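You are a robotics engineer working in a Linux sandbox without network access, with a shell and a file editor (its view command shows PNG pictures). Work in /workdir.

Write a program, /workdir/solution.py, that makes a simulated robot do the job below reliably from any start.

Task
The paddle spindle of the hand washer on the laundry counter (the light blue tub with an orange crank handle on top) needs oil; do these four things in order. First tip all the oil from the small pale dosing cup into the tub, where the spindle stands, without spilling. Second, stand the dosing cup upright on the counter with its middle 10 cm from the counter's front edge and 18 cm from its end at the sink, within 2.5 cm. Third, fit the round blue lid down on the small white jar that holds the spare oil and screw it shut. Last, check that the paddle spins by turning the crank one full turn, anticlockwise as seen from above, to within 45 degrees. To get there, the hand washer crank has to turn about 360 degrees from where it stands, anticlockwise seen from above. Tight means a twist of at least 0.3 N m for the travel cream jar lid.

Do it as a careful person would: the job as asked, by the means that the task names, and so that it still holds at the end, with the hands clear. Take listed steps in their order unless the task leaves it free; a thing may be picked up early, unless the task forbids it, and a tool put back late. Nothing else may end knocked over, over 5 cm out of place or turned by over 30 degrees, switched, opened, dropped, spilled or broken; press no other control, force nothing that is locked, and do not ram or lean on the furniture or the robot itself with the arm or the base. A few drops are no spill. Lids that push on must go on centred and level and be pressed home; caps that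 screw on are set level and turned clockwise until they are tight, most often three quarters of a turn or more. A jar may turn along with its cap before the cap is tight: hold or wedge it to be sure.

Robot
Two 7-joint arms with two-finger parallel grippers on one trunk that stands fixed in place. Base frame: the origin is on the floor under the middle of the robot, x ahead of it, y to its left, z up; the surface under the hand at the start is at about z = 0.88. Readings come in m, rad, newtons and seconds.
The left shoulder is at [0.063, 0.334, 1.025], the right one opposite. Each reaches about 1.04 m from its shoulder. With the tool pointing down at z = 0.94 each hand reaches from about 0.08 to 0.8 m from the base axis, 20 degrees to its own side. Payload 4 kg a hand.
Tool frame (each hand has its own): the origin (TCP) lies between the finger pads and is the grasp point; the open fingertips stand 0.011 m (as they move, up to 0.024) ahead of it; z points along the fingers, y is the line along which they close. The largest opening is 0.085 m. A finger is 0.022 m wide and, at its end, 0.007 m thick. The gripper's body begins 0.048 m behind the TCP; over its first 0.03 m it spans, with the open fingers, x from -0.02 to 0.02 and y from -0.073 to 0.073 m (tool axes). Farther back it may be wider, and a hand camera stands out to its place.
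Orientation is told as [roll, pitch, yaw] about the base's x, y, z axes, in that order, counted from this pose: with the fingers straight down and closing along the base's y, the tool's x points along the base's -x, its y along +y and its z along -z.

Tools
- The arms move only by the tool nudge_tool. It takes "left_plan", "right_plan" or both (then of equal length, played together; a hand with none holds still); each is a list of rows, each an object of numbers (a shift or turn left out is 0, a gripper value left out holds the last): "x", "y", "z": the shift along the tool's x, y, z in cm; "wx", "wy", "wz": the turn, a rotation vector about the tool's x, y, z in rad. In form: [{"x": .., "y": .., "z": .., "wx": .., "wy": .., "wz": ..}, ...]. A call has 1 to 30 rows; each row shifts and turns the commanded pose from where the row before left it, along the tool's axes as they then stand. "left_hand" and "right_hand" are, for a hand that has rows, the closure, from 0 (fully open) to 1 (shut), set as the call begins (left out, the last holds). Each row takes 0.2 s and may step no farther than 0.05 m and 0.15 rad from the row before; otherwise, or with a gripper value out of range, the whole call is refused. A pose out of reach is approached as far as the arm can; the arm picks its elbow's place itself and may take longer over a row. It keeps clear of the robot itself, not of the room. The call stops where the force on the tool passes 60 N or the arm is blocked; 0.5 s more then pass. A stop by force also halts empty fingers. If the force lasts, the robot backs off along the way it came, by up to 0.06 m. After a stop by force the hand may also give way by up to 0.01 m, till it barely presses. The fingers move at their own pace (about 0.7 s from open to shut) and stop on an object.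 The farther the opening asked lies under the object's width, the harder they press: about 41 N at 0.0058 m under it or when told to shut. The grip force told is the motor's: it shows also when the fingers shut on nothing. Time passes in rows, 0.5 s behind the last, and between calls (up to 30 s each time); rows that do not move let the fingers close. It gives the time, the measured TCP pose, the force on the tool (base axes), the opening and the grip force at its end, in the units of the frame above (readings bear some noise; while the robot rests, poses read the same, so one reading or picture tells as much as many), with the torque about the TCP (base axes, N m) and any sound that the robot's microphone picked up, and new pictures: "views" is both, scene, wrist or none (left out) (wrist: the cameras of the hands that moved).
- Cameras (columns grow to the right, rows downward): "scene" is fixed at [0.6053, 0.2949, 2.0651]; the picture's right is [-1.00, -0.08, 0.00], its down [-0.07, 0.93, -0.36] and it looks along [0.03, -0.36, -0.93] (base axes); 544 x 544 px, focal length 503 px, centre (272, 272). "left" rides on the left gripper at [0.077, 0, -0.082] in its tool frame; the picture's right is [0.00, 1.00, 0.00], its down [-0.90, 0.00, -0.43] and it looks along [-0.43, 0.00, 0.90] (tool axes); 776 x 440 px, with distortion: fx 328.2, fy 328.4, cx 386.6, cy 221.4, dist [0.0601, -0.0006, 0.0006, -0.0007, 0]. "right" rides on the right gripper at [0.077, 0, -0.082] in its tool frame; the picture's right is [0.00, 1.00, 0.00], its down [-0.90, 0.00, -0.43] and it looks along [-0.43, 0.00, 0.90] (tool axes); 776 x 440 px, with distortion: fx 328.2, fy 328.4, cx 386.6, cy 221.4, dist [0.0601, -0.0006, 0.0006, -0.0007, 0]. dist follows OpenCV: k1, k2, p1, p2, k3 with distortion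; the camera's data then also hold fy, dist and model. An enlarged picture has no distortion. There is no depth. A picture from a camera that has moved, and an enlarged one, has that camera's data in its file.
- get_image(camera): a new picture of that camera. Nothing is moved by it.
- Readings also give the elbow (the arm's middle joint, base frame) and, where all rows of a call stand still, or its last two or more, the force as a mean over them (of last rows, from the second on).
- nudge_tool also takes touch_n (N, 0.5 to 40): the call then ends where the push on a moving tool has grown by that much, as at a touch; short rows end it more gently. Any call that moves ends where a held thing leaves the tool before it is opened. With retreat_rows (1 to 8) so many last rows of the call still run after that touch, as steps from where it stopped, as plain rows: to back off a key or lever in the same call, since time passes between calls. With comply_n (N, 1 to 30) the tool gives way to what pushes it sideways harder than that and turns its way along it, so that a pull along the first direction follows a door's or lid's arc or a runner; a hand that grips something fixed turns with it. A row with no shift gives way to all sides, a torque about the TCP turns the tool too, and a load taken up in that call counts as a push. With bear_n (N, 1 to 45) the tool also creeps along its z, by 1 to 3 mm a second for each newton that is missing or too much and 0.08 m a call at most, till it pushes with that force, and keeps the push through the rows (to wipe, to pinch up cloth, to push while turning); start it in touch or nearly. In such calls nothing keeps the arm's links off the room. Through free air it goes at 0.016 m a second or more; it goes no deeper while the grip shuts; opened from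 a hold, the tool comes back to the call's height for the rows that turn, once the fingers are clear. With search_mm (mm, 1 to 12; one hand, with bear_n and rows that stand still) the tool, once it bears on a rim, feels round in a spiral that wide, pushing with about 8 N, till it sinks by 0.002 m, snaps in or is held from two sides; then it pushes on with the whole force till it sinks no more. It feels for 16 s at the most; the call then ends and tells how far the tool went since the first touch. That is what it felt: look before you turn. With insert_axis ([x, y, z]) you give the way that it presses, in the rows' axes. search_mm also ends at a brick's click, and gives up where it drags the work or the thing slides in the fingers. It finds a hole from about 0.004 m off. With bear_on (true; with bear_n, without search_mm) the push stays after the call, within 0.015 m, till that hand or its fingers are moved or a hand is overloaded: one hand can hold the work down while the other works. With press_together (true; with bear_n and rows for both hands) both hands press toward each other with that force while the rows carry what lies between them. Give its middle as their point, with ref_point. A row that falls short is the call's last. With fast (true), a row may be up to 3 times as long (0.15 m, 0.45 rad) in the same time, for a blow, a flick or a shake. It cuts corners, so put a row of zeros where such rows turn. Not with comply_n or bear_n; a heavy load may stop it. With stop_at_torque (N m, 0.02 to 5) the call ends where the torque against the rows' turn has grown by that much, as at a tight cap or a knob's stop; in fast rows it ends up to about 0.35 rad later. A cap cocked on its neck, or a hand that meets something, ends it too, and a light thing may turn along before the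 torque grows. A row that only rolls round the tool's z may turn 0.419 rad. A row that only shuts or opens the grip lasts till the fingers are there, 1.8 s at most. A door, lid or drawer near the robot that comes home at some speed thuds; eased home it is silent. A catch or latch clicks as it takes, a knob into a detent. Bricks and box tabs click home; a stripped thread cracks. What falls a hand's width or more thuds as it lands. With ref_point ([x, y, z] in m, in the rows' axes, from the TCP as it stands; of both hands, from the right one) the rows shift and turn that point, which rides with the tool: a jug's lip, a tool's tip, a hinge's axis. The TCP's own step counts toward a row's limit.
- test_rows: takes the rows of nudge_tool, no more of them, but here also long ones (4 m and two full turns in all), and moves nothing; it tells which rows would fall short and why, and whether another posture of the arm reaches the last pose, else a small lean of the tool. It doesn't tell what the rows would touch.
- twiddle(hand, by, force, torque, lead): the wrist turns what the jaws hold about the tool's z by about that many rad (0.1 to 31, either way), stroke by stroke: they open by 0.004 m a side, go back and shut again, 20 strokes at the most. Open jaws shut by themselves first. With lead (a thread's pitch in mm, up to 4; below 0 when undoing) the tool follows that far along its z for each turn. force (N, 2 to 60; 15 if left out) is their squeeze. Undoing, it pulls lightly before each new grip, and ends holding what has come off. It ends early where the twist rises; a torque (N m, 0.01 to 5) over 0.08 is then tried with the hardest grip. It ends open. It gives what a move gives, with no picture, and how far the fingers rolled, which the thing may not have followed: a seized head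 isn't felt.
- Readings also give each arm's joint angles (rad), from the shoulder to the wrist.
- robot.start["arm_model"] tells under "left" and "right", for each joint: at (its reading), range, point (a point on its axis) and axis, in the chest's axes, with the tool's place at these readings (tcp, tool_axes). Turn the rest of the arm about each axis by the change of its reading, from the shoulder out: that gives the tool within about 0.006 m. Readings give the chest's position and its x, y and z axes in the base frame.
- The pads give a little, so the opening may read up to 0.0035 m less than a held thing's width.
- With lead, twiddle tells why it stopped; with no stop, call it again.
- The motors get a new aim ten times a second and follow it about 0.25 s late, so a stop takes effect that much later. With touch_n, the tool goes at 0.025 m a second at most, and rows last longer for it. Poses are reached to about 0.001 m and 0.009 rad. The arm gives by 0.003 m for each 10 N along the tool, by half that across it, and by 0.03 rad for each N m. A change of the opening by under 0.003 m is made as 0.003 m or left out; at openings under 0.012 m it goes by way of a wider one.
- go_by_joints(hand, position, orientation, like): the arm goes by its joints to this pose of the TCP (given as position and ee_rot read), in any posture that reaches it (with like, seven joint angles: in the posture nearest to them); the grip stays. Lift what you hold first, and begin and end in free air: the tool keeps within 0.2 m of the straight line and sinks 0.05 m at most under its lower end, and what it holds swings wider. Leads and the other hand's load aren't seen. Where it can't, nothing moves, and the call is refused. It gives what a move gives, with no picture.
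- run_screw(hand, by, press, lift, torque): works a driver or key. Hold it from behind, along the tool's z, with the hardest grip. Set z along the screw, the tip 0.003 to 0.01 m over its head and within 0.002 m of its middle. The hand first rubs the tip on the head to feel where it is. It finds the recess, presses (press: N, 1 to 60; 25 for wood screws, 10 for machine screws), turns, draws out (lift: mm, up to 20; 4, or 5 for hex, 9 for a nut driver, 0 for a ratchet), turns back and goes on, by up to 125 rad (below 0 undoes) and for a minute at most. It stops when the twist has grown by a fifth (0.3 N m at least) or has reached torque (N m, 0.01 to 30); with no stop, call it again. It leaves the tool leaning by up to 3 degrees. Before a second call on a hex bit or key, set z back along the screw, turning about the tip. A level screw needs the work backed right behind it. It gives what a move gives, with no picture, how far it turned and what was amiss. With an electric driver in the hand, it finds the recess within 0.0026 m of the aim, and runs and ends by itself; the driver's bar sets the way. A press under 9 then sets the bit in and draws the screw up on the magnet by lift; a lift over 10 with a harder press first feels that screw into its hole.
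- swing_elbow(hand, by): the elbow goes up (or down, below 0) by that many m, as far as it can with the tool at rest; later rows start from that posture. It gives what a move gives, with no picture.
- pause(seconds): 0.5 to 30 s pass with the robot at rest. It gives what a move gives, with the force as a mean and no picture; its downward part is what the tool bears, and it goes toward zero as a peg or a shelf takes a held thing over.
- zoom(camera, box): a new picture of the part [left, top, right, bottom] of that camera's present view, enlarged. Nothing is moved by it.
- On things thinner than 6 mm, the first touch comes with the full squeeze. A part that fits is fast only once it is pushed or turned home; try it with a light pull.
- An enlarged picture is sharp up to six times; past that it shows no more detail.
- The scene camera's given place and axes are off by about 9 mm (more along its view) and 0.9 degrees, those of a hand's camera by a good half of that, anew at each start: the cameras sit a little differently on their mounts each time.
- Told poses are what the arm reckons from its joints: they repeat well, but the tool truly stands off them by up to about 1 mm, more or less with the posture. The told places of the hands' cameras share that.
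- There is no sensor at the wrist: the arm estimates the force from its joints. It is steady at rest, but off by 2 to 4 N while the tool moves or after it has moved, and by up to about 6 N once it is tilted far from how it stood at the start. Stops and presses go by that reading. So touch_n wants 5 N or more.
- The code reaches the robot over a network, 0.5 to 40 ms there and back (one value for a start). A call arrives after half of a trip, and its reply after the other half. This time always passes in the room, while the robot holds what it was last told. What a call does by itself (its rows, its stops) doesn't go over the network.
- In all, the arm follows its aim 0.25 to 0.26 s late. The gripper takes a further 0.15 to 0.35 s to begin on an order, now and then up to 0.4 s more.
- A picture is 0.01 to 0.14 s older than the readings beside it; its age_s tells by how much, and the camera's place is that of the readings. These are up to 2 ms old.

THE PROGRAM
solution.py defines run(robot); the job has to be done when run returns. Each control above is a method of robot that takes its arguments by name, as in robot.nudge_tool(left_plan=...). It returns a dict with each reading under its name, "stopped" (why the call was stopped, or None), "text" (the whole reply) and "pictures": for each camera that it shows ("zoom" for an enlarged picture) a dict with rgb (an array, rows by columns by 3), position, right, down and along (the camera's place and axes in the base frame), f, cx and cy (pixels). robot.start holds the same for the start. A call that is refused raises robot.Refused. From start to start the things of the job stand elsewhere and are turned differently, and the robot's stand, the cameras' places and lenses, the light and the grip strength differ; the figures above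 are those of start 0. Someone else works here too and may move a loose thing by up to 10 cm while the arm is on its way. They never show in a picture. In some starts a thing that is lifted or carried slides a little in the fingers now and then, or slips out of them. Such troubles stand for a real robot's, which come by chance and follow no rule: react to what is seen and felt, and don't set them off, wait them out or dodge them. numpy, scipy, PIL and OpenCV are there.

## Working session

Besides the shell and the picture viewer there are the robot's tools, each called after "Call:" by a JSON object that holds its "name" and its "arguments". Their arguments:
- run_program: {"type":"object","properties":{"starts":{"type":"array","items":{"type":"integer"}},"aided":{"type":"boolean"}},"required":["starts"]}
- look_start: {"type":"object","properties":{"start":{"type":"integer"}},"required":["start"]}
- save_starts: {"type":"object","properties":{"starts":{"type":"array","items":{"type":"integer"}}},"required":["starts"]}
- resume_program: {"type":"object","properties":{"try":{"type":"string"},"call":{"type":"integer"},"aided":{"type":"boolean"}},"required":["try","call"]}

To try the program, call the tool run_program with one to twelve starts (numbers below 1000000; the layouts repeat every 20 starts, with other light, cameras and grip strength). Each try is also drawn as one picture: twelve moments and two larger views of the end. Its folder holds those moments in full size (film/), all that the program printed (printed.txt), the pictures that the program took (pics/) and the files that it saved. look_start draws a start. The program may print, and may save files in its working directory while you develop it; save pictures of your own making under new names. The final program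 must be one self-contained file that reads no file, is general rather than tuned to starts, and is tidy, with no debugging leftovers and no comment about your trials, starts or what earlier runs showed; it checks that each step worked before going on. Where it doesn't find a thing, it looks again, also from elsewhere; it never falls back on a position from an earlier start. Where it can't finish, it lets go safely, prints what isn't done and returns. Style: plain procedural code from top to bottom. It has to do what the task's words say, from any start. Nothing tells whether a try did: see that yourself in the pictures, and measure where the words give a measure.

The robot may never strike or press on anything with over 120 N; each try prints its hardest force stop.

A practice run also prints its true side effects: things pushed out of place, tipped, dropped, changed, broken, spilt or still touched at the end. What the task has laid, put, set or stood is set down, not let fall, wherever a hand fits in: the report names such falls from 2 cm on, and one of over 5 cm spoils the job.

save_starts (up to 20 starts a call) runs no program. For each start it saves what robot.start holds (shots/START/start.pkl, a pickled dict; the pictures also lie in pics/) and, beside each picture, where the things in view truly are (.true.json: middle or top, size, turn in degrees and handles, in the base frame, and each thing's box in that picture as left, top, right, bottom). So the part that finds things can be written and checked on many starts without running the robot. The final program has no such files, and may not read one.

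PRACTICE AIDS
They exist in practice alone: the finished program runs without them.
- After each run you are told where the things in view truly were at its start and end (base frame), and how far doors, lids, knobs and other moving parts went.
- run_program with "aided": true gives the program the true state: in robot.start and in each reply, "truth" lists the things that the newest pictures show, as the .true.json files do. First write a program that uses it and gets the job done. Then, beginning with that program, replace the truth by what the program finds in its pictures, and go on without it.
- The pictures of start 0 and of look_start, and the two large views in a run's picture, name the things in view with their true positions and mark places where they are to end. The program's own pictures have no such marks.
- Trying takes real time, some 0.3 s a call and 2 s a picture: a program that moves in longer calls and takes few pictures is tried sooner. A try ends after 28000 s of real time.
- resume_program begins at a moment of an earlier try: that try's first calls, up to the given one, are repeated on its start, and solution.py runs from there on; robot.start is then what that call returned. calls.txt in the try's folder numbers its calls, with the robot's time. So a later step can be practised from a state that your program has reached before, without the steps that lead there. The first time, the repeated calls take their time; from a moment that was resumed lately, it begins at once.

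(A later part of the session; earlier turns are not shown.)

```bash
cd /workdir/dev; sed -n 640,930p main.py; cat wrap.py
```

```text
        raise Stuck(f"the {kind} didn't meet the counter")
    release(robot, 0.085)
    PLACE[kind] = at(place, RIMS[kind][0])
    go(robot, "left", [(at(place, height + 0.07), R), (at(place, height + 0.09) - 0.04 * at(R[:, 0], 0), R)], step=0.02)


def pin_cloth(robot, spot, posts):
    """Presses the shut right fingers on a spot of a cloth; gives the poses that lead away from it."""
    R = aim(*free_grip("right", spot, (65,), 0, 0.265, posts))
    pin = spot - 0.015 * R[:, 2]
    waiting = pin + 0.1 * UP - 0.06 * at(R[:, 2], 0)
    travel(robot, "right", waiting, R)
    go(robot, "right", [(pin + 0.015 * UP, R)], step=0.02)
    move(robot, {"right": [(pin - 0.015 * UP, R)]}, step=0.002, touch_n=8)
    for _ in range(10):
        if NOW["right_ft_force"][2] < 35:
            move(robot, {"right": [(pose("right")[0] - 0.005 * UP, R)]}, step=0.003)
    return [(pin + 0.04 * UP, R), (waiting, R)]


def draw_cup(robot, away):
    """Leans the held cup toward the pinned cloth and draws it off; tells whether it came free."""
    cup, R = pose("left")
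    foot, slack = at(cup, COUNTER + 0.003) - 0.022 * way(away), np.array(NOW["left_ft_force"])
    for tilt in (24, 32):
        turn = Rotation.from_rotvec(tilt * way(away - 90), degrees=True).as_matrix()
        path = [(foot + turn @ (cup - foot) + out * way(away) + up * UP, turn @ R) for out, up in ((0.012, 0.007), (0.055, 0.013))]
        move(robot, {"left": path}, step=0.002, turn=0.04)
        if (slack - NOW["left_ft_force"]) @ way(away) < 8:
            go(robot, "left", [(cup + 0.06 * way(away) + 0.03 * UP, R)], turn=0.06)
            return True
        move(robot, {"left": [path[0], (cup, R)]}, step=0.005, turn=0.06)
    return False


def take_off_cloth(robot, away):
    """Takes the cup from a cloth that may cling to its foot, while the right hand keeps the cloth in place."""
    first_seen, free = PLACE["cup"], True
    side = np.sign(way(away - 90) @ (first_seen - SHOULDER["left"]))
    grip(robot, "right", 0)
    straighten(robot, "right")
    take(robot, "cup", special=(0.914, away - 90 * side, 45))
    cup, R = pose("left")
    if apart(cup, first_seen) < 0.02:
        balls = [*zip(cup + HAND[11:, :3] @ R.T, HAND[11:, 3]), (cup + 0.06 * way(away), 0.03)]
        posts = np.vstack([obstacles(), [[x, y, radius, z + radius] for (x, y, z), radius in balls]])
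        retreat = pin_cloth(robot, at(cup, 0.895) - 0.062 * way(away), posts)
        free = draw_cup(robot, away)
        go(robot, "right", retreat, step=0.01)
    travel(robot, "right", *station(*REST["right"]), lowest=1.1)
    grip(robot, "right", 0.085)
    if not free:
        raise Stuck("a cloth clings to the cup")


def pour_oil(robot):
    cloth = PLACE.pop("cloth", None)
    if cloth is not None:
        take_off_cloth(robot, cloth)
    for _ in range(5):
        if not HELD:
            take(robot, "cup")
        path = plan_pour()
        p, R = pose("left")
        outward = bearing(SHOULDER["left"], PLACE["tub"])
        side = np.sign(np.cross(p - SHOULDER["left"], R[:, 2])[2])
        above = at(SHOULDER["left"], 1.2) + 0.73 * way(outward), aim(outward + 20 * side, HELD["cup"])
        travel(robot, "left", *above, step=0.025)
        tub = find_ring(look(robot, "left", "right"), "tub", PLACE["tub"])
        if tub is None or apart(tub, PLACE["tub"]) > 0.012:
            travel(robot, "left", *station(0.42, 0.15, 1.2, -20, HELD["cup"], 0), step=0.025)
            look_at_washer(robot)
            go(robot, "right", [station(*REST["right"])])
            continue
        go(robot, "left", [(above[0], path[0][1])])
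        NOW.update(robot.swing_elbow(hand="left", by=0.2))
        travel(robot, "left", *path[0], lowest=1.17, step=0.02)
        go(robot, "left", path[1:], step=0.01, turn=0.05)
        NOW.update(robot.pause(seconds=4))
        go(robot, "left", path[::-1])
        travel(robot, "left", above[0], path[0][1], lowest=1.17)
        if not oil_in_cup(*look(robot, "left")):
            return
    raise Stuck("oil is left in the cup")


def stand_cup(robot):
    goal = PLACE["corner"] + 0.10 * way(PLACE["inward"]) + 0.18 * way(PLACE["inward"] + 90)
    for _ in range(4):
        if not HELD:
            take(robot, "cup")
        set_down(robot, goal)
        still_there(robot, *look(robot, "left"), "cup")
        if apart(PLACE["cup"], goal) < 0.015:
            return
    raise Stuck("the cup doesn't stand at its place")


def held_lid(view):
    """From the TCP to the middle of the held lid's top; its size in the picture gives its depth."""
    centre, radius, fit = fit_ring(view, "lid", view["tcp"] - (GRASPS["lid"][0] - RIMS["lid"][0]) * UP)
    origin, _ = camera(view)
    return origin + (centre - origin) * RIMS["lid"][1] / radius - view["tcp"] if fit > 0.35 else None


def start_lid(robot):
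    """Sets the held lid on the jar and runs it down the thread; tells whether it then sits there."""
    for _ in range(5):
        R = aim(bearing(SHOULDER["left"], PLACE["jar"]), 0, GRASPS["lid"][2])
        travel(robot, "left", at(PLACE["jar"], 0.98) - 0.06 * R[:, 0], R, lowest=0.97, step=0.03)
        view, = look(robot, "left")
        if still_there(robot, view, "jar"):
            break
    else:
        raise Stuck("the jar keeps moving")
    lid = held_lid(view)
    if lid is None:
        set_down(robot, PLACE["lid"])
        return False
    seat = at(PLACE["jar"], SEATED_LID) - lid
    go(robot, "left", [(at(seat, 0.98), R), (seat + 0.014 * UP, R)], step=0.02)
    if not move(robot, {"left": [(seat - 0.006 * UP, R)]}, step=0.001, touch_n=6):
        return False
    send(robot, left_plan=[{}] * 4, bear_n=20)
    for _ in range(3):
        if send(robot, left_plan=[{"wz": 0.1}] * 13, bear_n=20, stop_at_torque=0.6, ref_point=(R.T @ lid).tolist()):
            break
    release(robot, 0.08)
    rise(robot, "left", 0.06)
    R = aim(bearing(SHOULDER["left"], PLACE["jar"]), 0, 40)
    go(robot, "left", [(at(PLACE["jar"], 1.02) - 0.04 * R[:, 0], R)])
    found = measure(*look(robot, "left"), "lid", PLACE["jar"], reach=0.02, top=SEATED_LID + 0.001)
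    if found is None:
        return False
    PLACE.update(lid=found, jar=at(found, RIMS["jar"][0]))
    return True


def tighten_lid(robot):
    """The right hand holds the jar while the left, leaning out of its way, turns the lid tight."""
    jar = at(PLACE["jar"], 0)
    heading, lean = free_grip("right", jar + 0.902 * UP, (62,), 0, 0.265, obstacles("jar", "lid"))
    hold, hold_axes = jar + 0.902 * UP - 0.008 * way(heading), aim(heading, lean)
    lead = np.clip(bearing(SHOULDER["left"], jar) + 135 - heading, -10, 30)
    R = aim(heading + 180 + lead, 30, 180)
    grasp = jar + 0.9255 * UP - 0.018 * R[:, 2]
    stroke = [swung(grasp, R, jar, -angle) for angle in np.arange(0, lead + 31, 2)]
    waiting = grasp + 0.08 * way(heading) + 0.1 * UP
    go(robot, "left", [(waiting, R)])
    straighten(robot, "right")
    travel(robot, "right", hold + 0.05 * UP, hold_axes)
    go(robot, "right", [(hold, hold_axes)], step=0.01)
    if abs(grip(robot, "right", 0) - 0.054) > 0.006:
        raise Stuck("the right hand didn't get hold of the jar")
    go(robot, "left", [(grasp - 0.04 * R[:, 2], R), (grasp, R)], step=0.015)
    tight, firm_strokes = False, 0
    for _ in range(12):
        if abs(grip(robot, "left", 0) - 0.058) > 0.004:
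            break
        stopped = move(robot, {"left": stroke[1:]}, stop_at_torque=0.8)
        twist = NOW["left_moment"][2]
        grip(robot, "left", 0.075)
        firm_strokes += twist - NOW["left_moment"][2] > 0.3  # in a weak hold the jar slips before the stop
        tight = "torque" in str(stopped) or firm_strokes > 1
        if stopped or tight:
            break
        go(robot, "left", stroke[::3][::-1])
    grip(robot, "left", 0.08)
    p, turned = pose("left")
    go(robot, "left", [(p - 0.05 * turned[:, 2], turned), (waiting, R)])
    travel(robot, "left", *station(*REST["left"]))
    grip(robot, "right", 0.085)
    rise(robot, "right", 0.1)
    if not tight:
        raise Stuck("the lid didn't come tight")
    if measure(*look(robot, "right"), "lid", jar, reach=0.02, top=SEATED_LID) is None:
        raise Stuck("the lid isn't seen on the jar")


def close_jar(robot):
    for _ in range(5):
        if not HELD:
            take(robot, "lid")
        if start_lid(robot):
            return tighten_lid(robot)
    raise Stuck("the lid doesn't sit on the jar")


def turn_crank(robot):
    """The handle is fixed to the crank, so the hand turns with it, a quarter of a turn at a time."""
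    grip(robot, "right", 0.06)
    straighten(robot, "right")
    look_at_washer(robot)
    start, turned = PLACE["crank"] - PLACE["bridge"], 0
    for _ in range(5):
        tub, angle, outward = at(PLACE["tub"], 0), PLACE["crank"], bearing(SHOULDER["right"], PLACE["tub"])
        lean = np.interp(apart(tub, SHOULDER["right"]), (0.6, 0.68), (45, 56))  # keeps the camera off the window sill
        while turned < 358:
            off = (angle - outward + 50) % 90 - 50
            by = min(45 - off, 360 - turned)
            grasp, R = tub + CRANK_RADIUS * way(angle) + 1.13 * UP, aim(outward + off, lean)
            if pose("right")[0][2] > 1.2:
                go(robot, "right", [(grasp - 0.08 * R[:, 2], R)])
                if move(robot, {"right": [(grasp, R)]}, step=0.005, touch_n=8):
                    break
            else:
                go(robot, "right", [(grasp, R)])
            if abs(grip(robot, "right", 0) - 0.0235) > 0.005:
                break
            go(robot, "right", [swung(grasp, R, tub, part) for part in np.linspace(0, by, int(by / 4) + 2)[1:]])
            grip(robot, "right", 0.06)
            angle, turned = angle + by, turned + by
        grip(robot, "right", 0.06)
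        back_off(robot, "right", 0.08)
        look_at_washer(robot)
        turned += (PLACE["crank"] - PLACE["bridge"] - start - turned + 180) % 360 - 180
        if turned > 340:
            return
    raise Stuck(f"the crank turned by {turned:.0f} degrees only")


def persist(robot, step):
    """Does a step, and takes it up again when the carried thing slips out of the fingers."""
    for _ in range(4):
        try:
            return step(robot)
        except Slipped as slip:
            print(f"Once more: {slip}.")
    raise Stuck("things keep slipping out of the fingers")


def withdraw(robot, hand):
    grip(robot, hand, 0.085)
    p, R = pose(hand)
    p = p - 0.05 * R[:, 2]
    move(robot, {hand: [(p, R), (at(p, max(p[2], 1.18)), R)]}, step=0.02)


def let_go(robot):
    """Puts back what is carried, or else lowers it where it is; opens both hands and lifts them clear."""
    try:
        withdraw(robot, "right")
        if HELD:
            set_down(robot, PLACE[next(iter(HELD))])
    except (Stuck, robot.Refused) as trouble:
        print(f"Not put back: {trouble}.")
    if HELD:
        HELD.clear()
        p, R = pose("left")
        move(robot, {"left": [(at(p, COUNTER), R)]}, step=0.005, touch_n=6)
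    withdraw(robot, "left")


def run(robot):
    for notes in (NOW, MOUNT, PLACE, HELD):
        notes.clear()
    NOW.update(robot.start)
    steps = [("pour the oil into the tub", pour_oil), ("stand the cup at its place", stand_cup),
             ("screw the lid on the jar", close_jar), ("turn the crank once", turn_crank)]
    try:
        survey(robot)
        while steps:
            persist(robot, steps[0][1])
            print(f"Done: {steps.pop(0)[0]}.")
    except (Stuck, robot.Refused) as trouble:
        print(f"Stopped: {trouble}. Not done: {'; '.join(name for name, _ in steps)}.")
        let_go(robot)

# ================= development wrapper
import json as _json, inspect as _inspect, time as _time
_LOG = open("log.txt", "w"); _TRUTH = open("truth.jsonl", "w"); _T = {}; _CALLS = open("calls.jsonl", "w")
np.set_printoptions(precision=4, suppress=True, linewidth=200)
def _log(*a): print(*a, file=_LOG, flush=True)
_STEPS = ("survey", "search", "look_at_washer", "take", "take_off_cloth", "pin_cloth", "draw_cup", "set_down", "pour_oil", "stand_cup", "start_lid", "tighten_lid", "close_jar", "turn_crank", "let_go", "straighten", "experiment")
def _where():
    for f in _inspect.stack(0):
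        if f.function in _STEPS: return f"{f.function}:{f.lineno}"
    return "?"
class _Robot:
    def __init__(self, robot): self._r = robot; self.start = robot.start; self.Refused = robot.Refused; self.n = 0; self._rec(robot.start, "start")
    def _rec(self, r, tag):
        for t in r.get("truth") or []:
            old = _T.get(t["name"])
            if old and "centre" in t and t["name"] not in ("hand washer crank",) and np.linalg.norm(np.array(t["centre"]) - old["centre"]) > 0.006: _log("   MOVED", t["name"], old["centre"], "->", t["centre"], t.get("tilt"))
            _T[t["name"]] = t
        if r.get("pictures"):
            _TRUTH.write(_json.dumps(dict(tag=tag, time=r.get("time"), truth=r.get("truth"), cams={k: list(map(float, v["position"])) for k, v in r["pictures"].items()},
                hands={h: [r[h + "_position"], r[h + "_ee_rot"], r[h + "_width"]] for h in ("left", "right")})) + "\n"); _TRUTH.flush()
    def __getattr__(self, name):
        def call(**kw):
            r = getattr(self._r, name)(**kw); self.n += 1; tag = _where()
            if name in ("get_image", "zoom"): return r
            if name == "test_rows": _log(self.n, tag, "test_rows", r["text"][:150].replace("\n", " ")); return r
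            _CALLS.write(_json.dumps(dict(name=name, tag=tag, kw=kw, r={k: v for k, v in r.items() if k not in ("pictures", "truth", "text")}), default=lambda a: np.asarray(a).tolist()) + "\n"); _CALLS.flush()
            ex = " | ".join(l for l in r["text"].split("\n") if not l.startswith(("time", "left_", "right_", "chest")) and "joints allow" not in l)
            opts = {k: (len(v) if k.endswith("plan") else np.round(v, 3).tolist() if not isinstance(v, str) else v) for k, v in kw.items()}
            for h in ("left", "right"):
                if h + "_plan" in kw or name != "nudge_tool":
                    _log(self.n, tag, h[0], f"t{r['time']}", r[h + "_position"], "q", str(np.round(r[h + "_joint angles"], 1).tolist()).replace(" ", ""), "F", r[h + "_ft_force"], "M", r[h + "_moment"], "w", r[h + "_width"], r[h + "_finger_force"], str(opts).replace("'", "").replace("_plan", ""), ex[:160])
            self._rec(r, tag.split(":")[0])
            return r
        return call
_NAME = {"cup": "dosing cup", "jar": "travel cream jar", "lid": "travel cream jar lid", "tub": "hand washer crank"}
def _err(kind, p):
    t = _T.get(_NAME.get(kind))
    return "" if t is None or p is None else "ERR " + str(np.round((p[:2] - t.get("pivot", t["centre"])[:2]) * 1000, 1))
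def _spy(name, fmt):
    f = globals()[name]
    def g(*a, **k):
        t0 = _time.time(); r = f(*a, **k)
        try: _log("  >", name, fmt(a, r), f"{_time.time() - t0:.1f}s")
        except Exception as e: _log("  >", name, "spy failed", e)
        return r
    globals()[name] = g
_spy("find_ring", lambda a, r: f"{a[1]} {r} {_err(a[1], r)}")
_spy("fit_ring", lambda a, r: f"{a[1]} {r[0]} r {r[1]:.4f} fit {r[2]:.2f} {_err(a[1], r[0])}")
_spy("calibrate", lambda a, r: f"{r} {MOUNT}")
_spy("tie_points", lambda a, r: len(r))
_spy("find_cloth", lambda a, r: r)
_spy("held_lid", lambda a, r: r)
_spy("oil_in_cup", lambda a, r: r)
_spy("free_grip", lambda a, r: f"{r[0]:.0f} off {r[0] - bearing(SHOULDER[a[0]], a[1]):.0f} lean {r[1]} clear {clearance(HAND, a[1], aim(*r, a[3]), a[5]):.3f}")
_spy("plan_pour", lambda a, r: [round(float(p[2]), 2) for p, _ in r[::2]])
def _washer(a, r):
    k = _T.get("hand washer crank")
    return f"{r} crank {PLACE.get('crank')} bridge {PLACE.get('bridge')} " + (f"TRUE {bearing(k['pivot'], k['handles'][0]) % 360:.0f} {(_T['hand washer']['yaw'] + 90) % 360}" if k else "")
_spy("find_washer", _washer)
_spy("find_counter", lambda a, r: f"{r} {PLACE.get('corner')} {PLACE.get('inward')} " + (f"TRUE {np.array(_T['laundry counter']['top'][:2]) - [.148, .75]}" if "laundry counter" in _T else ""))
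def _truth(robot, cam="scene"):
    return {t["name"]: t for t in robot.get_image(camera=cam)["truth"]}
_run = run
def run(robot):
    robot = _Robot(robot)
    try: (experiment if "experiment" in globals() else _run)(robot)
    except Exception:
        import traceback; t = traceback.format_exc(); _log(t); print("CRASH", t.strip().split("\n")[-1])
```

```bash
cd /workdir/dev; cat show.sh; ls ../runs | tail -8; bash show.sh 064_start115 . 230 | tail -45; cat t7.py; cat sim.py
```

```text
#!/bin/bash
# show.sh RUN [regex] : compact log
grep -E "${2:-.}" /workdir/runs/$1/log.txt | sed -E 's/ M \[[^]]*\]//; s/the commanded pose is now the measured one//; s/the force on the tool changed by as much as was asked/touch/; s/ 0\.[0-9]s$//' | cut -c1-${3:-200}
060_start29
061_start29
062_start48
062_start55
063_start35
064_start108
064_start109
064_start115
   MOVED dosing cup [0.536, 0.164, 0.928] -> [0.542, 0.163, 0.929] 23
36 draw_cup:669 l t75.8 [0.5598, 0.1652, 0.9441] q [-0.3,0.7,-0.3,1.6,-0.7,1.0,2.0] F [1.7, -3.8, 1.5] w 0.054 22.7 {left: 7} 
   MOVED dosing cup [0.542, 0.163, 0.929] -> [0.559, 0.165, 0.939] 3
37 take_off_cloth:688 r t78.9 [0.3993, 0.1052, 0.9798] q [0.3,0.5,-0.8,2.3,-0.4,-0.8,0.5] F [0.2, -1.0, 1.0] w 0.0 20.3 {right: 13} 
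38 take_off_cloth:688 r t80.0 [0.3973, 0.1051, 1.0018] q [0.3,0.5,-0.8,2.4,-0.3,-0.8,0.5] F [-1.0, -0.1, 1.3] w 0.0 20.2 {right: 3} 
39 take_off_cloth:689 r t85.7 [0.4525, -0.5006, 1.2478] q [-1.8,0.8,-1.9,1.3,0.2,1.3,0.8] F [-0.9, -1.2, 0.8] w 0.0 20.0 {right: 25} 
40 take_off_cloth:690 r t87.4 [0.4525, -0.5005, 1.2479] q [-1.8,0.8,-1.9,1.3,0.2,1.3,0.8] F [-1.0, -1.2, 0.6] w 0.0851 0.1 {right: 1, right_hand: 0.0} 
  > plan_pour [1.1, 1.12, 1.12, 1.13, 1.13, 1.15]
41 pour_oil:707 l t93.5 [0.629, -0.1261, 1.2001] q [0.5,0.5,-0.0,0.9,-0.4,1.0,0.6] F [-0.2, -2.4, 1.8] w 0.054 22.5 {left: 26} 
   MOVED dosing cup [0.56, 0.165, 0.939] -> [0.629, -0.126, 1.195] 2
42 pour_oil:708 l t94.2 [0.6292, -0.1257, 1.2] q [0.5,0.5,-0.0,0.9,-0.4,1.0,0.6] F [-0.2, -3.4, 0.8] w 0.054 22.6 {left: 1, right: 1, views: wrist} 
42 pour_oil:708 r t94.2 [0.4525, -0.5005, 1.2479] q [-1.8,0.8,-1.9,1.3,0.2,1.3,0.8] F [0.8, -3.2, 1.2] w 0.0851 0.0 {left: 1, right: 1, views: wrist} 
  > find_ring tub [ 0.6655 -0.1555  1.04  ] ERR [-1.5  0.5]
43 pour_oil:714 l t95.0 [0.6298, -0.1258, 1.1988] q [0.5,0.6,-0.1,0.9,-0.4,1.0,0.6] F [1.7, -2.7, 0.9] w 0.054 22.6 {left: 1} 
44 pour_oil:715 l t95.8 [0.6294, -0.1257, 1.1996] q [0.5,0.6,-0.1,0.9,-0.4,1.0,0.6] F [1.3, -3.0, 2.8] w 0.054 23.2 {hand: left, by: 0.2} left hand out of reach, approached as far as the arm can: row 1
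44 pour_oil:715 r t95.8 [0.4525, -0.5005, 1.2479] q [-1.8,0.8,-1.9,1.3,0.2,1.3,0.8] F [1.0, -2.5, 1.2] w 0.0851 0.1 {hand: left, by: 0.2} left hand out of reach, approached as far as the arm can: row 1
45 pour_oil:716 l t98.5 [0.5865, -0.1519, 1.1044] q [0.6,0.5,-0.1,1.3,-0.4,0.7,0.7] F [1.1, -1.9, 2.8] w 0.054 22.7 {left: 11} 
   MOVED dosing cup [0.629, -0.126, 1.195] -> [0.586, -0.152, 1.1] 2
46 pour_oil:717 l t105.1 [0.5958, -0.1719, 1.1203] q [0.1,0.6,-0.7,1.6,-1.9,0.2,1.2] F [0.7, -1.7, 4.0] w 0.054 22.7 {left: 30} 
   MOVED dosing cup [0.586, -0.152, 1.1] -> [0.594, -0.176, 1.118] 62
47 pour_oil:717 l t111.6 [0.6079, -0.1453, 1.1547] q [-0.0,0.8,-0.8,1.8,-2.5,0.8,0.8] F [3.3, -1.5, 3.0] w 0.054 22.6 {left: 30} 
   MOVED dosing cup [0.594, -0.176, 1.118] -> [0.608, -0.149, 1.157] 124
48 pour_oil:718 l t116.2 [0.6077, -0.1456, 1.1549] q [-0.0,0.8,-0.8,1.8,-2.5,0.8,0.8] F [3.8, -1.4, 2.9] w 0.054 22.9 {seconds: 4} 
48 pour_oil:718 r t116.2 [0.4525, -0.5005, 1.2479] q [-1.8,0.8,-1.9,1.3,0.2,1.3,0.8] F [0.8, 0.8, -0.1] w 0.0851 0.1 {seconds: 4} 
49 pour_oil:719 l t121.2 [0.5852, -0.1516, 1.1054] q [0.0,1.0,-1.6,1.3,-1.9,-1.0,2.8] F [0.3, -4.3, 1.4] w 0.054 22.5 {left: 21} 
   MOVED dosing cup [0.608, -0.149, 1.157] -> [0.584, -0.152, 1.1] 2
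50 pour_oil:720 l t123.5 [0.6298, -0.1261, 1.2] q [0.1,1.1,-2.0,0.9,-1.7,-1.4,3.1] F [1.7, -1.9, 2.0] w 0.054 22.9 {left: 9} 
   MOVED dosing cup [0.584, -0.152, 1.1] -> [0.629, -0.127, 1.195] 2
51 pour_oil:721 l t124.3 [0.63, -0.1258, 1.2] q [0.1,1.1,-2.0,0.9,-1.7,-1.4,3.1] F [1.0, -0.9, 2.0] w 0.054 22.2 {left: 1, views: wrist} 
  > oil_in_cup False
  > free_grip -86 off -30 lean 45 clear 0.090
52 set_down:638 l t127.8 [0.38, -0.1388, 0.9302] q [-0.1,1.4,-1.8,2.0,-1.4,-1.0,2.7] F [2.2, -2.3, 1.0] w 0.054 22.4 {left: 15} 
   MOVED dosing cup [0.629, -0.126, 1.195] -> [0.379, -0.139, 0.925] 2
53 set_down:639 l t130.8 [0.3799, -0.1396, 0.9133] q [-0.1,1.5,-1.8,2.0,-1.4,-1.0,2.6] F [2.1, -1.9, 1.6] w 0.054 22.9 {left: 19, touch_n: 5} stopped in row 12 (left hand): touch; the commanded pose now lies on the row's line, as 
   MOVED dosing cup [0.379, -0.139, 0.925] -> [0.379, -0.14, 0.908] 2
54 set_down:641 l t132.1 [0.3798, -0.1396, 0.9133] q [-0.1,1.5,-1.8,2.0,-1.4,-1.0,2.6] F [2.3, -1.9, 1.4] w 0.0848 0.0 {left: 1, left_hand: 0.0} 
55 set_down:643 l t133.8 [0.3776, -0.1123, 1.0004] q [-0.1,1.3,-2.0,1.9,-1.6,-1.1,2.7] F [1.3, -2.7, 0.8] w 0.0848 0.1 {left: 6} 
56 stand_cup:732 l t134.5 [0.3777, -0.1126, 1.0001] q [-0.1,1.3,-2.0,1.9,-1.6,-1.1,2.7] F [1.1, -2.9, 0.9] w 0.0848 0.0 {left: 1, views: wrist} 
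  > find_ring cup [ 0.38  -0.14   0.935] ERR [1. 0.]
  > fit_ring cup [ 0.3797 -0.1401  0.935 ] r 0.0280 fit 0.92 ERR [ 0.7 -0.1]
57 straighten:272 l t137.9 [0.5798, 0.1009, 1.2404] q [-0.1,0.8,-1.8,0.9,-1.9,-1.8,2.6] F [1.3, -3.7, 2.1] w 0.0848 0.0 {left: 14} 
58 let_go:881 r t138.7 [0.4524, -0.5005, 1.2479] q [-1.8,0.8,-1.9,1.3,0.2,1.3,0.8] F [-0.9, -0.4, 1.4] w 0.0851 0.1 {right: 1, right_hand: 0.0} 
59 let_go:881 r t140.0 [0.4229, -0.5254, 1.2797] q [-1.8,0.8,-1.9,1.2,0.2,1.5,0.8] F [0.0, 0.6, 0.9] w 0.0851 0.0 {right: 4} 
60 let_go:890 l t140.7 [0.5798, 0.1009, 1.2405] q [-0.1,0.8,-1.8,0.9,-1.9,-1.8,2.6] F [1.3, -3.9, 2.2] w 0.0848 0.0 {left: 1, left_hand: 0.0} 
61 let_go:890 l t142.1 [0.56, 0.1097, 1.2858] q [-0.1,0.7,-1.8,0.7,-1.9,-1.9,2.7] F [2.0, -1.7, 0.2] w 0.0848 0.2 {left: 4} 
from sim import *
from main import *
np.set_printoptions(precision=2, suppress=True, linewidth=200)
def dev(hand,a,b):
    P=np.array([fk(hand,np.array(a)+(np.array(b)-a)*s)[0] for s in np.linspace(0,1,30)])
    d=P[-1]-P[0]; t=((P-P[0])@d/(d@d+1e-9)).clip(0,1)
    return round(np.linalg.norm(P-P[0]-t[:,None]*d,axis=1).max(),2), round(min(P[0,2],P[-1,2])-P[:,2].min(),2)
for hand,flips in (('left',[[-0.1,0.8,-1.8,0.9,-1.9,-1.8,2.6],[.4,.3,0,1,3.0,-1.4,-3.0],[.4,.3,0,1,-3.0,-1.4,3.0]]),('right',[[2.0,-1.3,0.2,1.4,-1.9,-2.1,3.1],[.1,.2,0,1.1,3,-1.3,-3],[.1,.2,0,1.1,-3,-1.3,3]])):
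    plain=HUB[hand][1]
    for via in ([plain[0],0.0,0,1.5,0,0.15,0],[plain[0],-0.2,0,1.7,0,0.15,0],[plain[0],0.1,0,1.3,0,0.15,0]):
        p,R=fk(hand,via)[:2]
        print(hand,via,p,Rotation.from_matrix(R).as_euler('ZYZ',degrees=True),[dev(hand,f,via) for f in flips],dev(hand,via,plain), 'direct',[dev(hand,f,plain)[0] for f in flips])
for spot in ([.44,.084,.895],[.44,.135,.895],[.437,.16,.895]):
  for off in (-35,-20,0,12,25,35):
    R=aim(bearing(SHOULDER['right'],spot)+off,65); pin=spot-0.015*R[:,2]; waiting=pin+0.1*UP-0.06*at(R[:,2],0)
    h=station(*HUB['right'][0]); r=station(*REST['right'])
    q1,w1,Q1=follow('right',HUB['right'][1],arc('right',h,(at(waiting,1.1),R))+[(waiting,R),(pin,R)])
    q2,w2,Q2=follow('right',q1,[(waiting,R)]+arc('right',(at(waiting,1.1),R),r))
    Q=np.vstack([Q1,Q2]); print(spot[1],off,q1,'max5,7',abs(Q[:,[4,6]]).max(0),'min6',round(abs(Q[:,5]).min(),2),q2[4:],round(max(w1,w2),3))
import pickle, numpy as np, re
from main import aim, subdivide, Rotation as Rot, station
S = pickle.load(open('/workdir/shots/0/start.pkl', 'rb'))
MODEL = {h: {k: np.array(v) for k, v in S['arm_model'][h].items() if k in ('axis', 'point', 'at', 'range', 'tcp', 'tool_axes')} for h in ('left', 'right')}
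def rot(a, d):
    K = np.array([[0, -a[2], a[1]], [a[2], 0, -a[0]], [-a[1], a[0], 0]]); return np.eye(3) + np.sin(d) * K + (1 - np.cos(d)) * K @ K
def fk(hand, q):
    m = MODEL[hand]; R = np.eye(3); t = np.array([0, 0, 1.0248]); P = []; A = []
    for a, p, d in zip(m['axis'], m['point'], np.array(q) - m['at']):
        P.append(R @ p + t); A.append(R @ a); Q = rot(a, d); t = t + R @ (p - Q @ p); R = R @ Q
    p = R @ m['tcp'] + t; P = np.array(P); A = np.array(A)
    return p, R @ m['tool_axes'].T, np.vstack([np.cross(A, p - P).T, A.T]), P
def follow(hand, q, poses, W=np.ones(7), lam=0.02, bias=0.0, qn=None, step=0.02, turn=0.06, its=8):
    q = np.array(q, float); lo, hi = MODEL[hand]['range'].T; worst = 0; qs = []
    for p1, R1 in subdivide([fk(hand, q)[:2], *poses], step, turn)[1:]:
        for it in range(its):
            p, R, J, _ = fk(hand, q)
            e = np.r_[p1 - p, Rot.from_matrix(R1 @ R.T).as_rotvec()]
            if it and np.abs(e).max() < 3e-4: break
            w = W.copy()
            for _ in range(3):
                Jw = J * w; Ji = w[:, None] * Jw.T @ np.linalg.inv(Jw @ Jw.T + lam ** 2 * np.eye(6))
                dq = Ji @ e
                stuck = ((q <= lo + 1e-6) & (dq < 0)) | ((q >= hi - 1e-6) & (dq > 0))
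                if not stuck.any(): break
                w[stuck] = 0
            if bias and it == 0: dq += (np.eye(7) - Ji @ J) @ (bias * (qn - q))
            q = np.clip(q + dq / max(1, np.abs(dq).max() / 0.3), lo, hi)
        worst = max(worst, np.linalg.norm(e[:3]) + 0.1 * np.linalg.norm(e[3:])); qs.append(q)
    return q, worst, np.array(qs)
if __name__ == '__main__':
    np.set_printoptions(precision=2, suppress=True, linewidth=200)
    for run, s in (('008_start1', 1), ('008_start15', 15)):
        d = pickle.load(open(f'/workdir/shots/{s}/start.pkl', 'rb'))
        for hand in ('left', 'right'):
            q = np.array(d[hand + '_joint angles'])
            L = [l for l in open(f'/workdir/runs/{run}/log.txt') if l.startswith('both ' + hand)]
            P = {'left': [(0.40, 0.20, 1.22, 0, 0, 90), (0.52, 0.18, 1.15, -20, 0, 0), (0.40, 0.24, 1.12, -10, 25, 0), (0.46, 0.10, 1.22, -30, 50, 0)], 'right': [(0.36, -0.2, 1.25, 0, 0, -90), (0.45, -0.18, 1.25, 20, 0, 0), (0.40, -0.12, 1.25, 35, 25, 0), (0.46, -0.27, 1.28, 10, 40, 0)]}[hand]
            print(hand, q)
            for l, st in zip(L, P):
                qt = np.array(re.search(r'q \[([^]]*)\]', l).group(1).split(), float)
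                print('  true', qt, 'sim', follow(hand, q, [station(*st)])[0]); q = qt
```

```bash
cd /workdir/dev; cat fake.py; cat x10.py; cat xl.py
```

```text
"""Kinematic stand-in for the robot: checks reach and posture of main.py on all layouts."""
import os, sys, pickle, json, inspect, io, contextlib, numpy as np
import main as M
from main import Rotation as Rot
from sim import fk, follow, MODEL
from scipy.optimize import least_squares
def truth(s):
    seen = {}
    for c in ['scene', 'left', 'right']:
        for t in json.load(open(f'/workdir/shots/{s}/pics/000_{c}.true.json'))['things']: seen.setdefault(t['name'], t)
    top = seen['laundry counter']['top']
    seen.setdefault('travel cream jar lid', dict(centre=[top[0] + .152, top[1] - .32, .886]))
    return seen
STEPS = ("survey", "search", "look_at_washer", "take", "take_off_cloth", "set_down", "pour_oil", "stand_cup", "start_lid", "tighten_lid", "close_jar", "turn_crank", "let_go", "straighten")
def where():
    f = sys._getframe()
    while f:
        if f.f_code.co_name in STEPS: return f.f_code.co_name, f.f_lineno, f.f_locals
        f = f.f_back
class Refused(Exception): pass
class Fake:
    Refused = Refused
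    def __init__(self, s, seed=0, shift=0.0):
        d = pickle.load(open(f'/workdir/shots/{s}/start.pkl', 'rb')); T = truth(s); rng = np.random.default_rng(seed * 100 + s)
        self.q = {h: np.array(d[h + '_joint angles']) for h in ('left', 'right')}; self.w = dict(left=.085, right=.085); self.log = []; self.t = 0; self.strokes = 0; self.resets = 0
        k = T['hand washer crank']; top = np.array(T['laundry counter']['top'])
        self.P = {kind: M.at(T[n].get('pivot', T[n]['centre']), M.RIMS[kind][0]) for kind, n in dict(cup='dosing cup', jar='travel cream jar', lid='travel cream jar lid', tub='hand washer crank').items()}
        self.crank = M.bearing(k['pivot'], k['handles'][0]) % 360; self.bridge = (T['hand washer']['yaw'] + 90) % 360; self.corner = M.at(top - [.148, .75, 0], 0)
        if shift:
            self.crank = rng.uniform(0, 360)
            for kind in ('cup', 'jar', 'lid'):
                for _ in range(99):
                    p = self.P[kind] + shift * rng.uniform(0.3, 1) * M.way(rng.uniform(0, 360))
                    if p[0] > self.corner[0] + .04 and all(M.apart(p, o) > M.RIMS[n][1] + .06 for n, o in self.P.items() if n != kind): self.P[kind] = p; break
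        self.s, self.shift, self.dh = s, shift, rng.uniform(-8, 8) * bool(seed)
        self.start = self.reply(); self.W = np.exp(rng.normal(0, .07, 7)) if seed else np.ones(7)
    def reply(self, stopped=None, **more):
        r = dict(stopped=stopped, time=self.t, text='', **more)
        for h in self.q:
            p, R, _, P = fk(h, self.q[h])
            r.update({h + '_position': p, h + '_ee_rot': Rot.from_matrix(R @ np.diag([-1., 1, -1])).as_euler('xyz'), h + '_width': self.w[h], h + '_joint angles': list(self.q[h]), h + '_ft_force': [0, 0, 0], h + '_moment': [0, 0, 0], h + '_elbow': P[3]})
        return r
    def poses(self, h, rows):
        p, R = fk(h, self.q[h])[:2]; out = []
        for r in rows:
            p = p + R @ np.array([r.get(k, 0) for k in 'xyz']) / 100; R = R @ Rot.from_rotvec([r.get(k, 0) for k in ('wx', 'wy', 'wz')]).as_matrix(); out.append((p, R))
        return out
    def test_rows(self, **kw):
        for h in self.q:
            if h + '_plan' in kw:
                assert len(kw[h + '_plan']) <= 30
                if follow(h, self.q[h], self.poses(h, kw[h + '_plan']), self.W)[1] > .004: return {h + ' hand would fall short': 1, 'text': 'short'}
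        return {'text': 'every row is in reach'}
    def nudge_tool(self, **kw):
        fn, line, loc = where(); stopped = None
        for h in self.q:
            if h + '_plan' not in kw: continue
            rows = kw[h + '_plan']
            if 'touch_n' in kw and fn in ('set_down', 'start_lid'): rows = rows[:len(rows) * 2 // 3]; stopped = 'touch'
            if 'stop_at_torque' in kw and fn == 'tighten_lid':
                self.strokes += 1
                if self.strokes > 2: stopped = 'torque'
            q0 = self.q[h]; self.q[h], err, qs = follow(h, q0, self.poses(h, rows), self.W)
            lo, hi = MODEL[h]['range'].T; margin = np.minimum(qs - lo, hi - qs).min(0)
            self.log.append((fn, line, h, err, self.q[h], margin, fk(h, self.q[h])[0], np.abs(np.diff(np.vstack([q0, qs]), axis=0)).max(), min(fk(h, a)[3][3][2] for a in qs[::-3])))
            if h + '_hand' in kw:
                self.w[h] = .085 * (1 - kw[h + '_hand'])
                if kw[h + '_hand'] == 1: self.w[h] = {'turn_crank': .0235, 'tighten_lid': .058 if h == 'left' else .054}.get(fn, .055)
            if fn == 'turn_crank' and self.w[h] < .03: self.crank += np.degrees(sum((fk(h, a)[1] @ [r.get(k, 0) for k in ('wx', 'wy', 'wz')])[2] for r, a in zip(rows, [q0] * 99)))
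        self.t += .5 + .2 * len(rows)
        return self.reply(stopped)
    def pause(self, seconds): self.t += seconds; return self.reply()
    def swing_elbow(self, hand, by):
        q = self.q[hand]; p, R = fk(hand, q)[:2]; lo, hi = MODEL[hand]['range'].T
        for _ in range(200):
            n = np.linalg.svd(fk(hand, q)[2])[2][-1] * .03
            c = max((q + n, q - n), key=lambda a: fk(hand, a)[3][3][2])
            if fk(hand, c)[3][3][2] <= fk(hand, q)[3][3][2] + 1e-5 or (c < lo).any() or (c > hi).any(): break
            q = follow(hand, c, [(p, R)])[0]
        self.q[hand] = q; self.t += 2
        self.log.append((where()[0], where()[1], hand, 0, q, np.minimum(q - lo, hi - q), p, 0, 1.4))
        return self.reply()
    def go_by_joints(self, hand, position, orientation, like):
        R = Rot.from_euler('xyz', orientation).as_matrix() @ np.diag([-1., 1, -1]); lo, hi = MODEL[hand]['range'].T
        def f(q):
            a, B = fk(hand, q)[:2]; return np.r_[a - position, .3 * Rot.from_matrix(B @ R.T).as_rotvec(), .002 * (q - like)]
        r = least_squares(f, np.clip(like, lo + .03, hi - .03), bounds=(lo, hi))
        if np.linalg.norm(r.fun[:6]) > .002: raise Refused('go_by_joints')
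        self.q[hand] = r.x; self.t += 6; self.resets += 1
        self.log.append((where()[0], where()[1], hand, 0, r.x, np.minimum(r.x - lo, hi - r.x), np.array(position), 0, 1.4))
        return self.reply()
def patch(F):
    def view(hand): return dict(hand=hand, tcp=M.pose(hand)[0], position=M.pose(hand)[0], axes=np.eye(3))
    M.view_of = view
    M.calibrate = lambda views: True
    def find_ring(views, kind, near=None, reach=0, top=None):
        if top: return M.at(F.P['jar'], top)
        if where()[0] == 'stand_cup': return M.PLACE['cup']
        return F.P[kind].copy()
    M.find_ring = find_ring
    M.fit_ring = lambda view, kind, c: (c, M.RIMS[kind][1], 1)
    def washer(views): M.PLACE.update(tub=F.P['tub'], crank=F.crank % 360, bridge=F.bridge); return True
    M.find_washer = washer
    def counter(views): M.PLACE.update(corner=F.corner, inward=0.); return True
    M.find_counter = counter
    M.find_cloth = lambda views: {8: -16., 9: -17.5, 15: -8., 19: -17.}[F.s] + F.dh if F.s in (8, 9, 15, 19) and not F.shift else None
    M.oil_in_cup = lambda view: False
    M.held_lid = lambda view: np.array([0, 0, -.01])
_pp = M.plan_pour
POUR = []
def pp():
    r = _pp(); POUR.append(round(float(np.mean([p[2] for p, _ in r[4:9]])), 2)); return r
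M.plan_pour = pp
def one(job):
    s, seed, shift = job
    F = Fake(s, seed, shift); patch(F); out = io.StringIO()
    with contextlib.redirect_stdout(out): M.run(F)
    return job, out.getvalue(), F.log, F.t, (F.resets, POUR[-1:]), F.P
if __name__ == '__main__':
    from multiprocessing import Pool
    np.set_printoptions(precision=2, suppress=True, linewidth=200)
    a = sys.argv[1:]
    if a[0] == 'one':
        job, out, log, t, n, P = one((int(a[1]), int(a[2]), float(a[3]))); print(P)
        for l in log: print(l[0], l[1], l[2][0], f'e{l[3] * 1000:.0f}', l[6], l[4], 'lim', np.flatnonzero(l[5] < .05) + 1, f'{l[7]:.2f} el {l[8]:.2f}')
        print(out)
    else:
        jobs = [(s, seed, float(a[0])) for seed in range(int(a[1])) for s in eval(os.environ.get('S', 'range(20)'))]; bad = 0; import collections; lim = collections.defaultdict(set)
        for job, out, log, t, n, P in Pool(2).imap(one, jobs):
            short = sorted({f'{l[0]}:{l[1]}{l[2][0]} q{np.flatnonzero(l[5] < .02) + 1}' for l in log if l[3] > .004})
            jump = sorted({f'{l[0]}:{l[1]}{l[2][0]}' for l in log if l[7] > .5})
            bad += 'Stopped' in out; low = sorted({f'{l[0]}:{l[1]}{l[2][0]}' for l in log if l[8] < 1.2}); jump = jump + (['LOW'] + low if low else [])
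            for l in log:
                if l[0] in ('survey', 'let_go'): continue
                for j in np.flatnonzero(l[5] < .1): lim[f'{l[0]}:{l[1]}{l[2][0]} q{j + 1}'].add(job)
            if short or 'Stopped' in out or len(a) > 2: print(job[:2], f't{t:.0f} resets {n}', 'OK' if 'Stopped' not in out else out.split('Stopped: ')[1].split('. Not')[0], short, 'jump' if jump else '', jump or '')
        print({k: len(v) for k, v in sorted(lim.items())})
        print('failed', bad, 'of', len(jobs))

def experiment(robot):
    NOW.update(robot.start)
    survey(robot)
    try: take_off_cloth(robot, PLACE["cloth"])
    except Stuck as e: print(e)
    rise(robot, "left", 0.08)
    print("away", PLACE["cloth"], NOW["left_finger_force"])

def tilted(p, R, edge, h, angle):
    turn = Rotation.from_rotvec(np.radians(angle) * way(h - 90)).as_matrix()
    return edge + turn @ (p - edge), turn @ R

def state(robot, tag, cam="right"):
    T = _truth(robot, cam); s, c = T.get("blue sock", {}), T.get("dosing cup", {})
    print(tag, "F", NOW["left_ft_force"], "w", NOW["left_width"], "cup", c.get("centre"), c.get("tilt"), "sock", s.get("centre"), s.get("top_z"))
    return T

_SHOTS = []
def closeup(robot, hand, p, half=0.03, tag=""):
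    P = robot.get_image(camera=hand)["pictures"][hand]
    d = p - P["position"]; z = d @ P["along"]
    u, v, r = P["cx"] + P["f"] * (d @ P["right"]) / z, P["cy"] + P["f"] * (d @ P["down"]) / z, P["f"] * half / z
    try: im = robot.zoom(camera=hand, box=[int(max(0, u - r)), int(max(0, v - r)), int(min(775, u + r)), int(min(439, v + r))])["pictures"]["zoom"]["rgb"]
    except robot.Refused as e: im = P["rgb"]
    im = cv2.resize(np.ascontiguousarray(im[..., ::-1]), (440, 440))
    cv2.putText(im, tag, (5, 20), 0, 0.6, (0, 255, 255), 2)
    _SHOTS.append(im); ims = _SHOTS + [im * 0] * (-len(_SHOTS) % 4)
    cv2.imwrite("close.png", np.vstack([np.hstack(ims[i:i + 4]) for i in range(0, len(ims), 4)]))

def watch(p, heading, lean, dist):
    """tool pose whose camera looks at p from dist"""
    R = aim(heading, lean)
    along = R @ [-0.43, 0, 0.90]; down = R @ [-0.90, 0, -0.43]
    ray = along - 0.25 * down
    return p - dist * ray / np.linalg.norm(ray) - R @ [0.077, 0, -0.082], R

def begin(robot):
    NOW.update(robot.start)
    move(robot, {"left": [station(*SURVEY[0][0]), station(0.5, 0.2, 1.15, -20, 10, 0)], "right": [station(*SURVEY[0][1]), station(0.42, -0.1, 1.15, 50, 40, 0)]})
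    T = _truth(robot, "left")
    cup, sock = at(T["dosing cup"]["centre"], 0), at(T["blue sock"]["centre"], 0)
    return cup, sock, bearing(sock, cup)

def shift(robot, hand, v, n=1, **kw):
    s = pose(hand)[1].T @ v * 100 / n
    return send(robot, **{hand + "_plan": [dict(x=s[0], y=s[1], z=s[2])] * n}, **kw)

def spin(robot, hand, w, n, about=None, **kw):
    p, R = pose(hand); s = R.T @ w / n
    if about is not None: kw["ref_point"] = (R.T @ (about - p)).tolist()
    return send(robot, **{hand + "_plan": [dict(wx=s[0], wy=s[1], wz=s[2])] * n}, **kw)

def pinch(robot, pin, heading, lean=58, opening=0.047):
    Rr = aim(heading, lean); tip = at(pin, 0.893) - 0.022 * Rr[:, 2]
    grip(robot, "right", opening)
    move(robot, {"right": [(tip + 0.1 * UP - 0.05 * way(heading), Rr), (tip + 0.02 * UP - 0.02 * way(heading), Rr), (tip + 0.01 * UP, Rr)]})
    move(robot, {"right": [(tip - 0.015 * UP, Rr)]}, step=0.002, touch_n=8)
    shift(robot, "right", -0.006 * UP)
    grip(robot, "right", 0.0); NOW.update(robot.pause(seconds=1))
    shift(robot, "right", 0.006 * UP, 2)

def brief(robot, tag):
    T = _truth(robot, "right"); s, c = T.get("blue sock", {}), T.get("dosing cup", {})
    print(tag, NOW["left_ft_force"], c.get("centre", [0] * 3)[2], c.get("tilt"), s.get("top_z"))

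def inside(robot, tag):
    p, R = pose("left")
    closeup(robot, "left", p - 0.03 * (R @ aim(0, 45).T @ UP), 0.03, tag + " " + str(np.round(NOW["left_ft_force"]).astype(int)))
```

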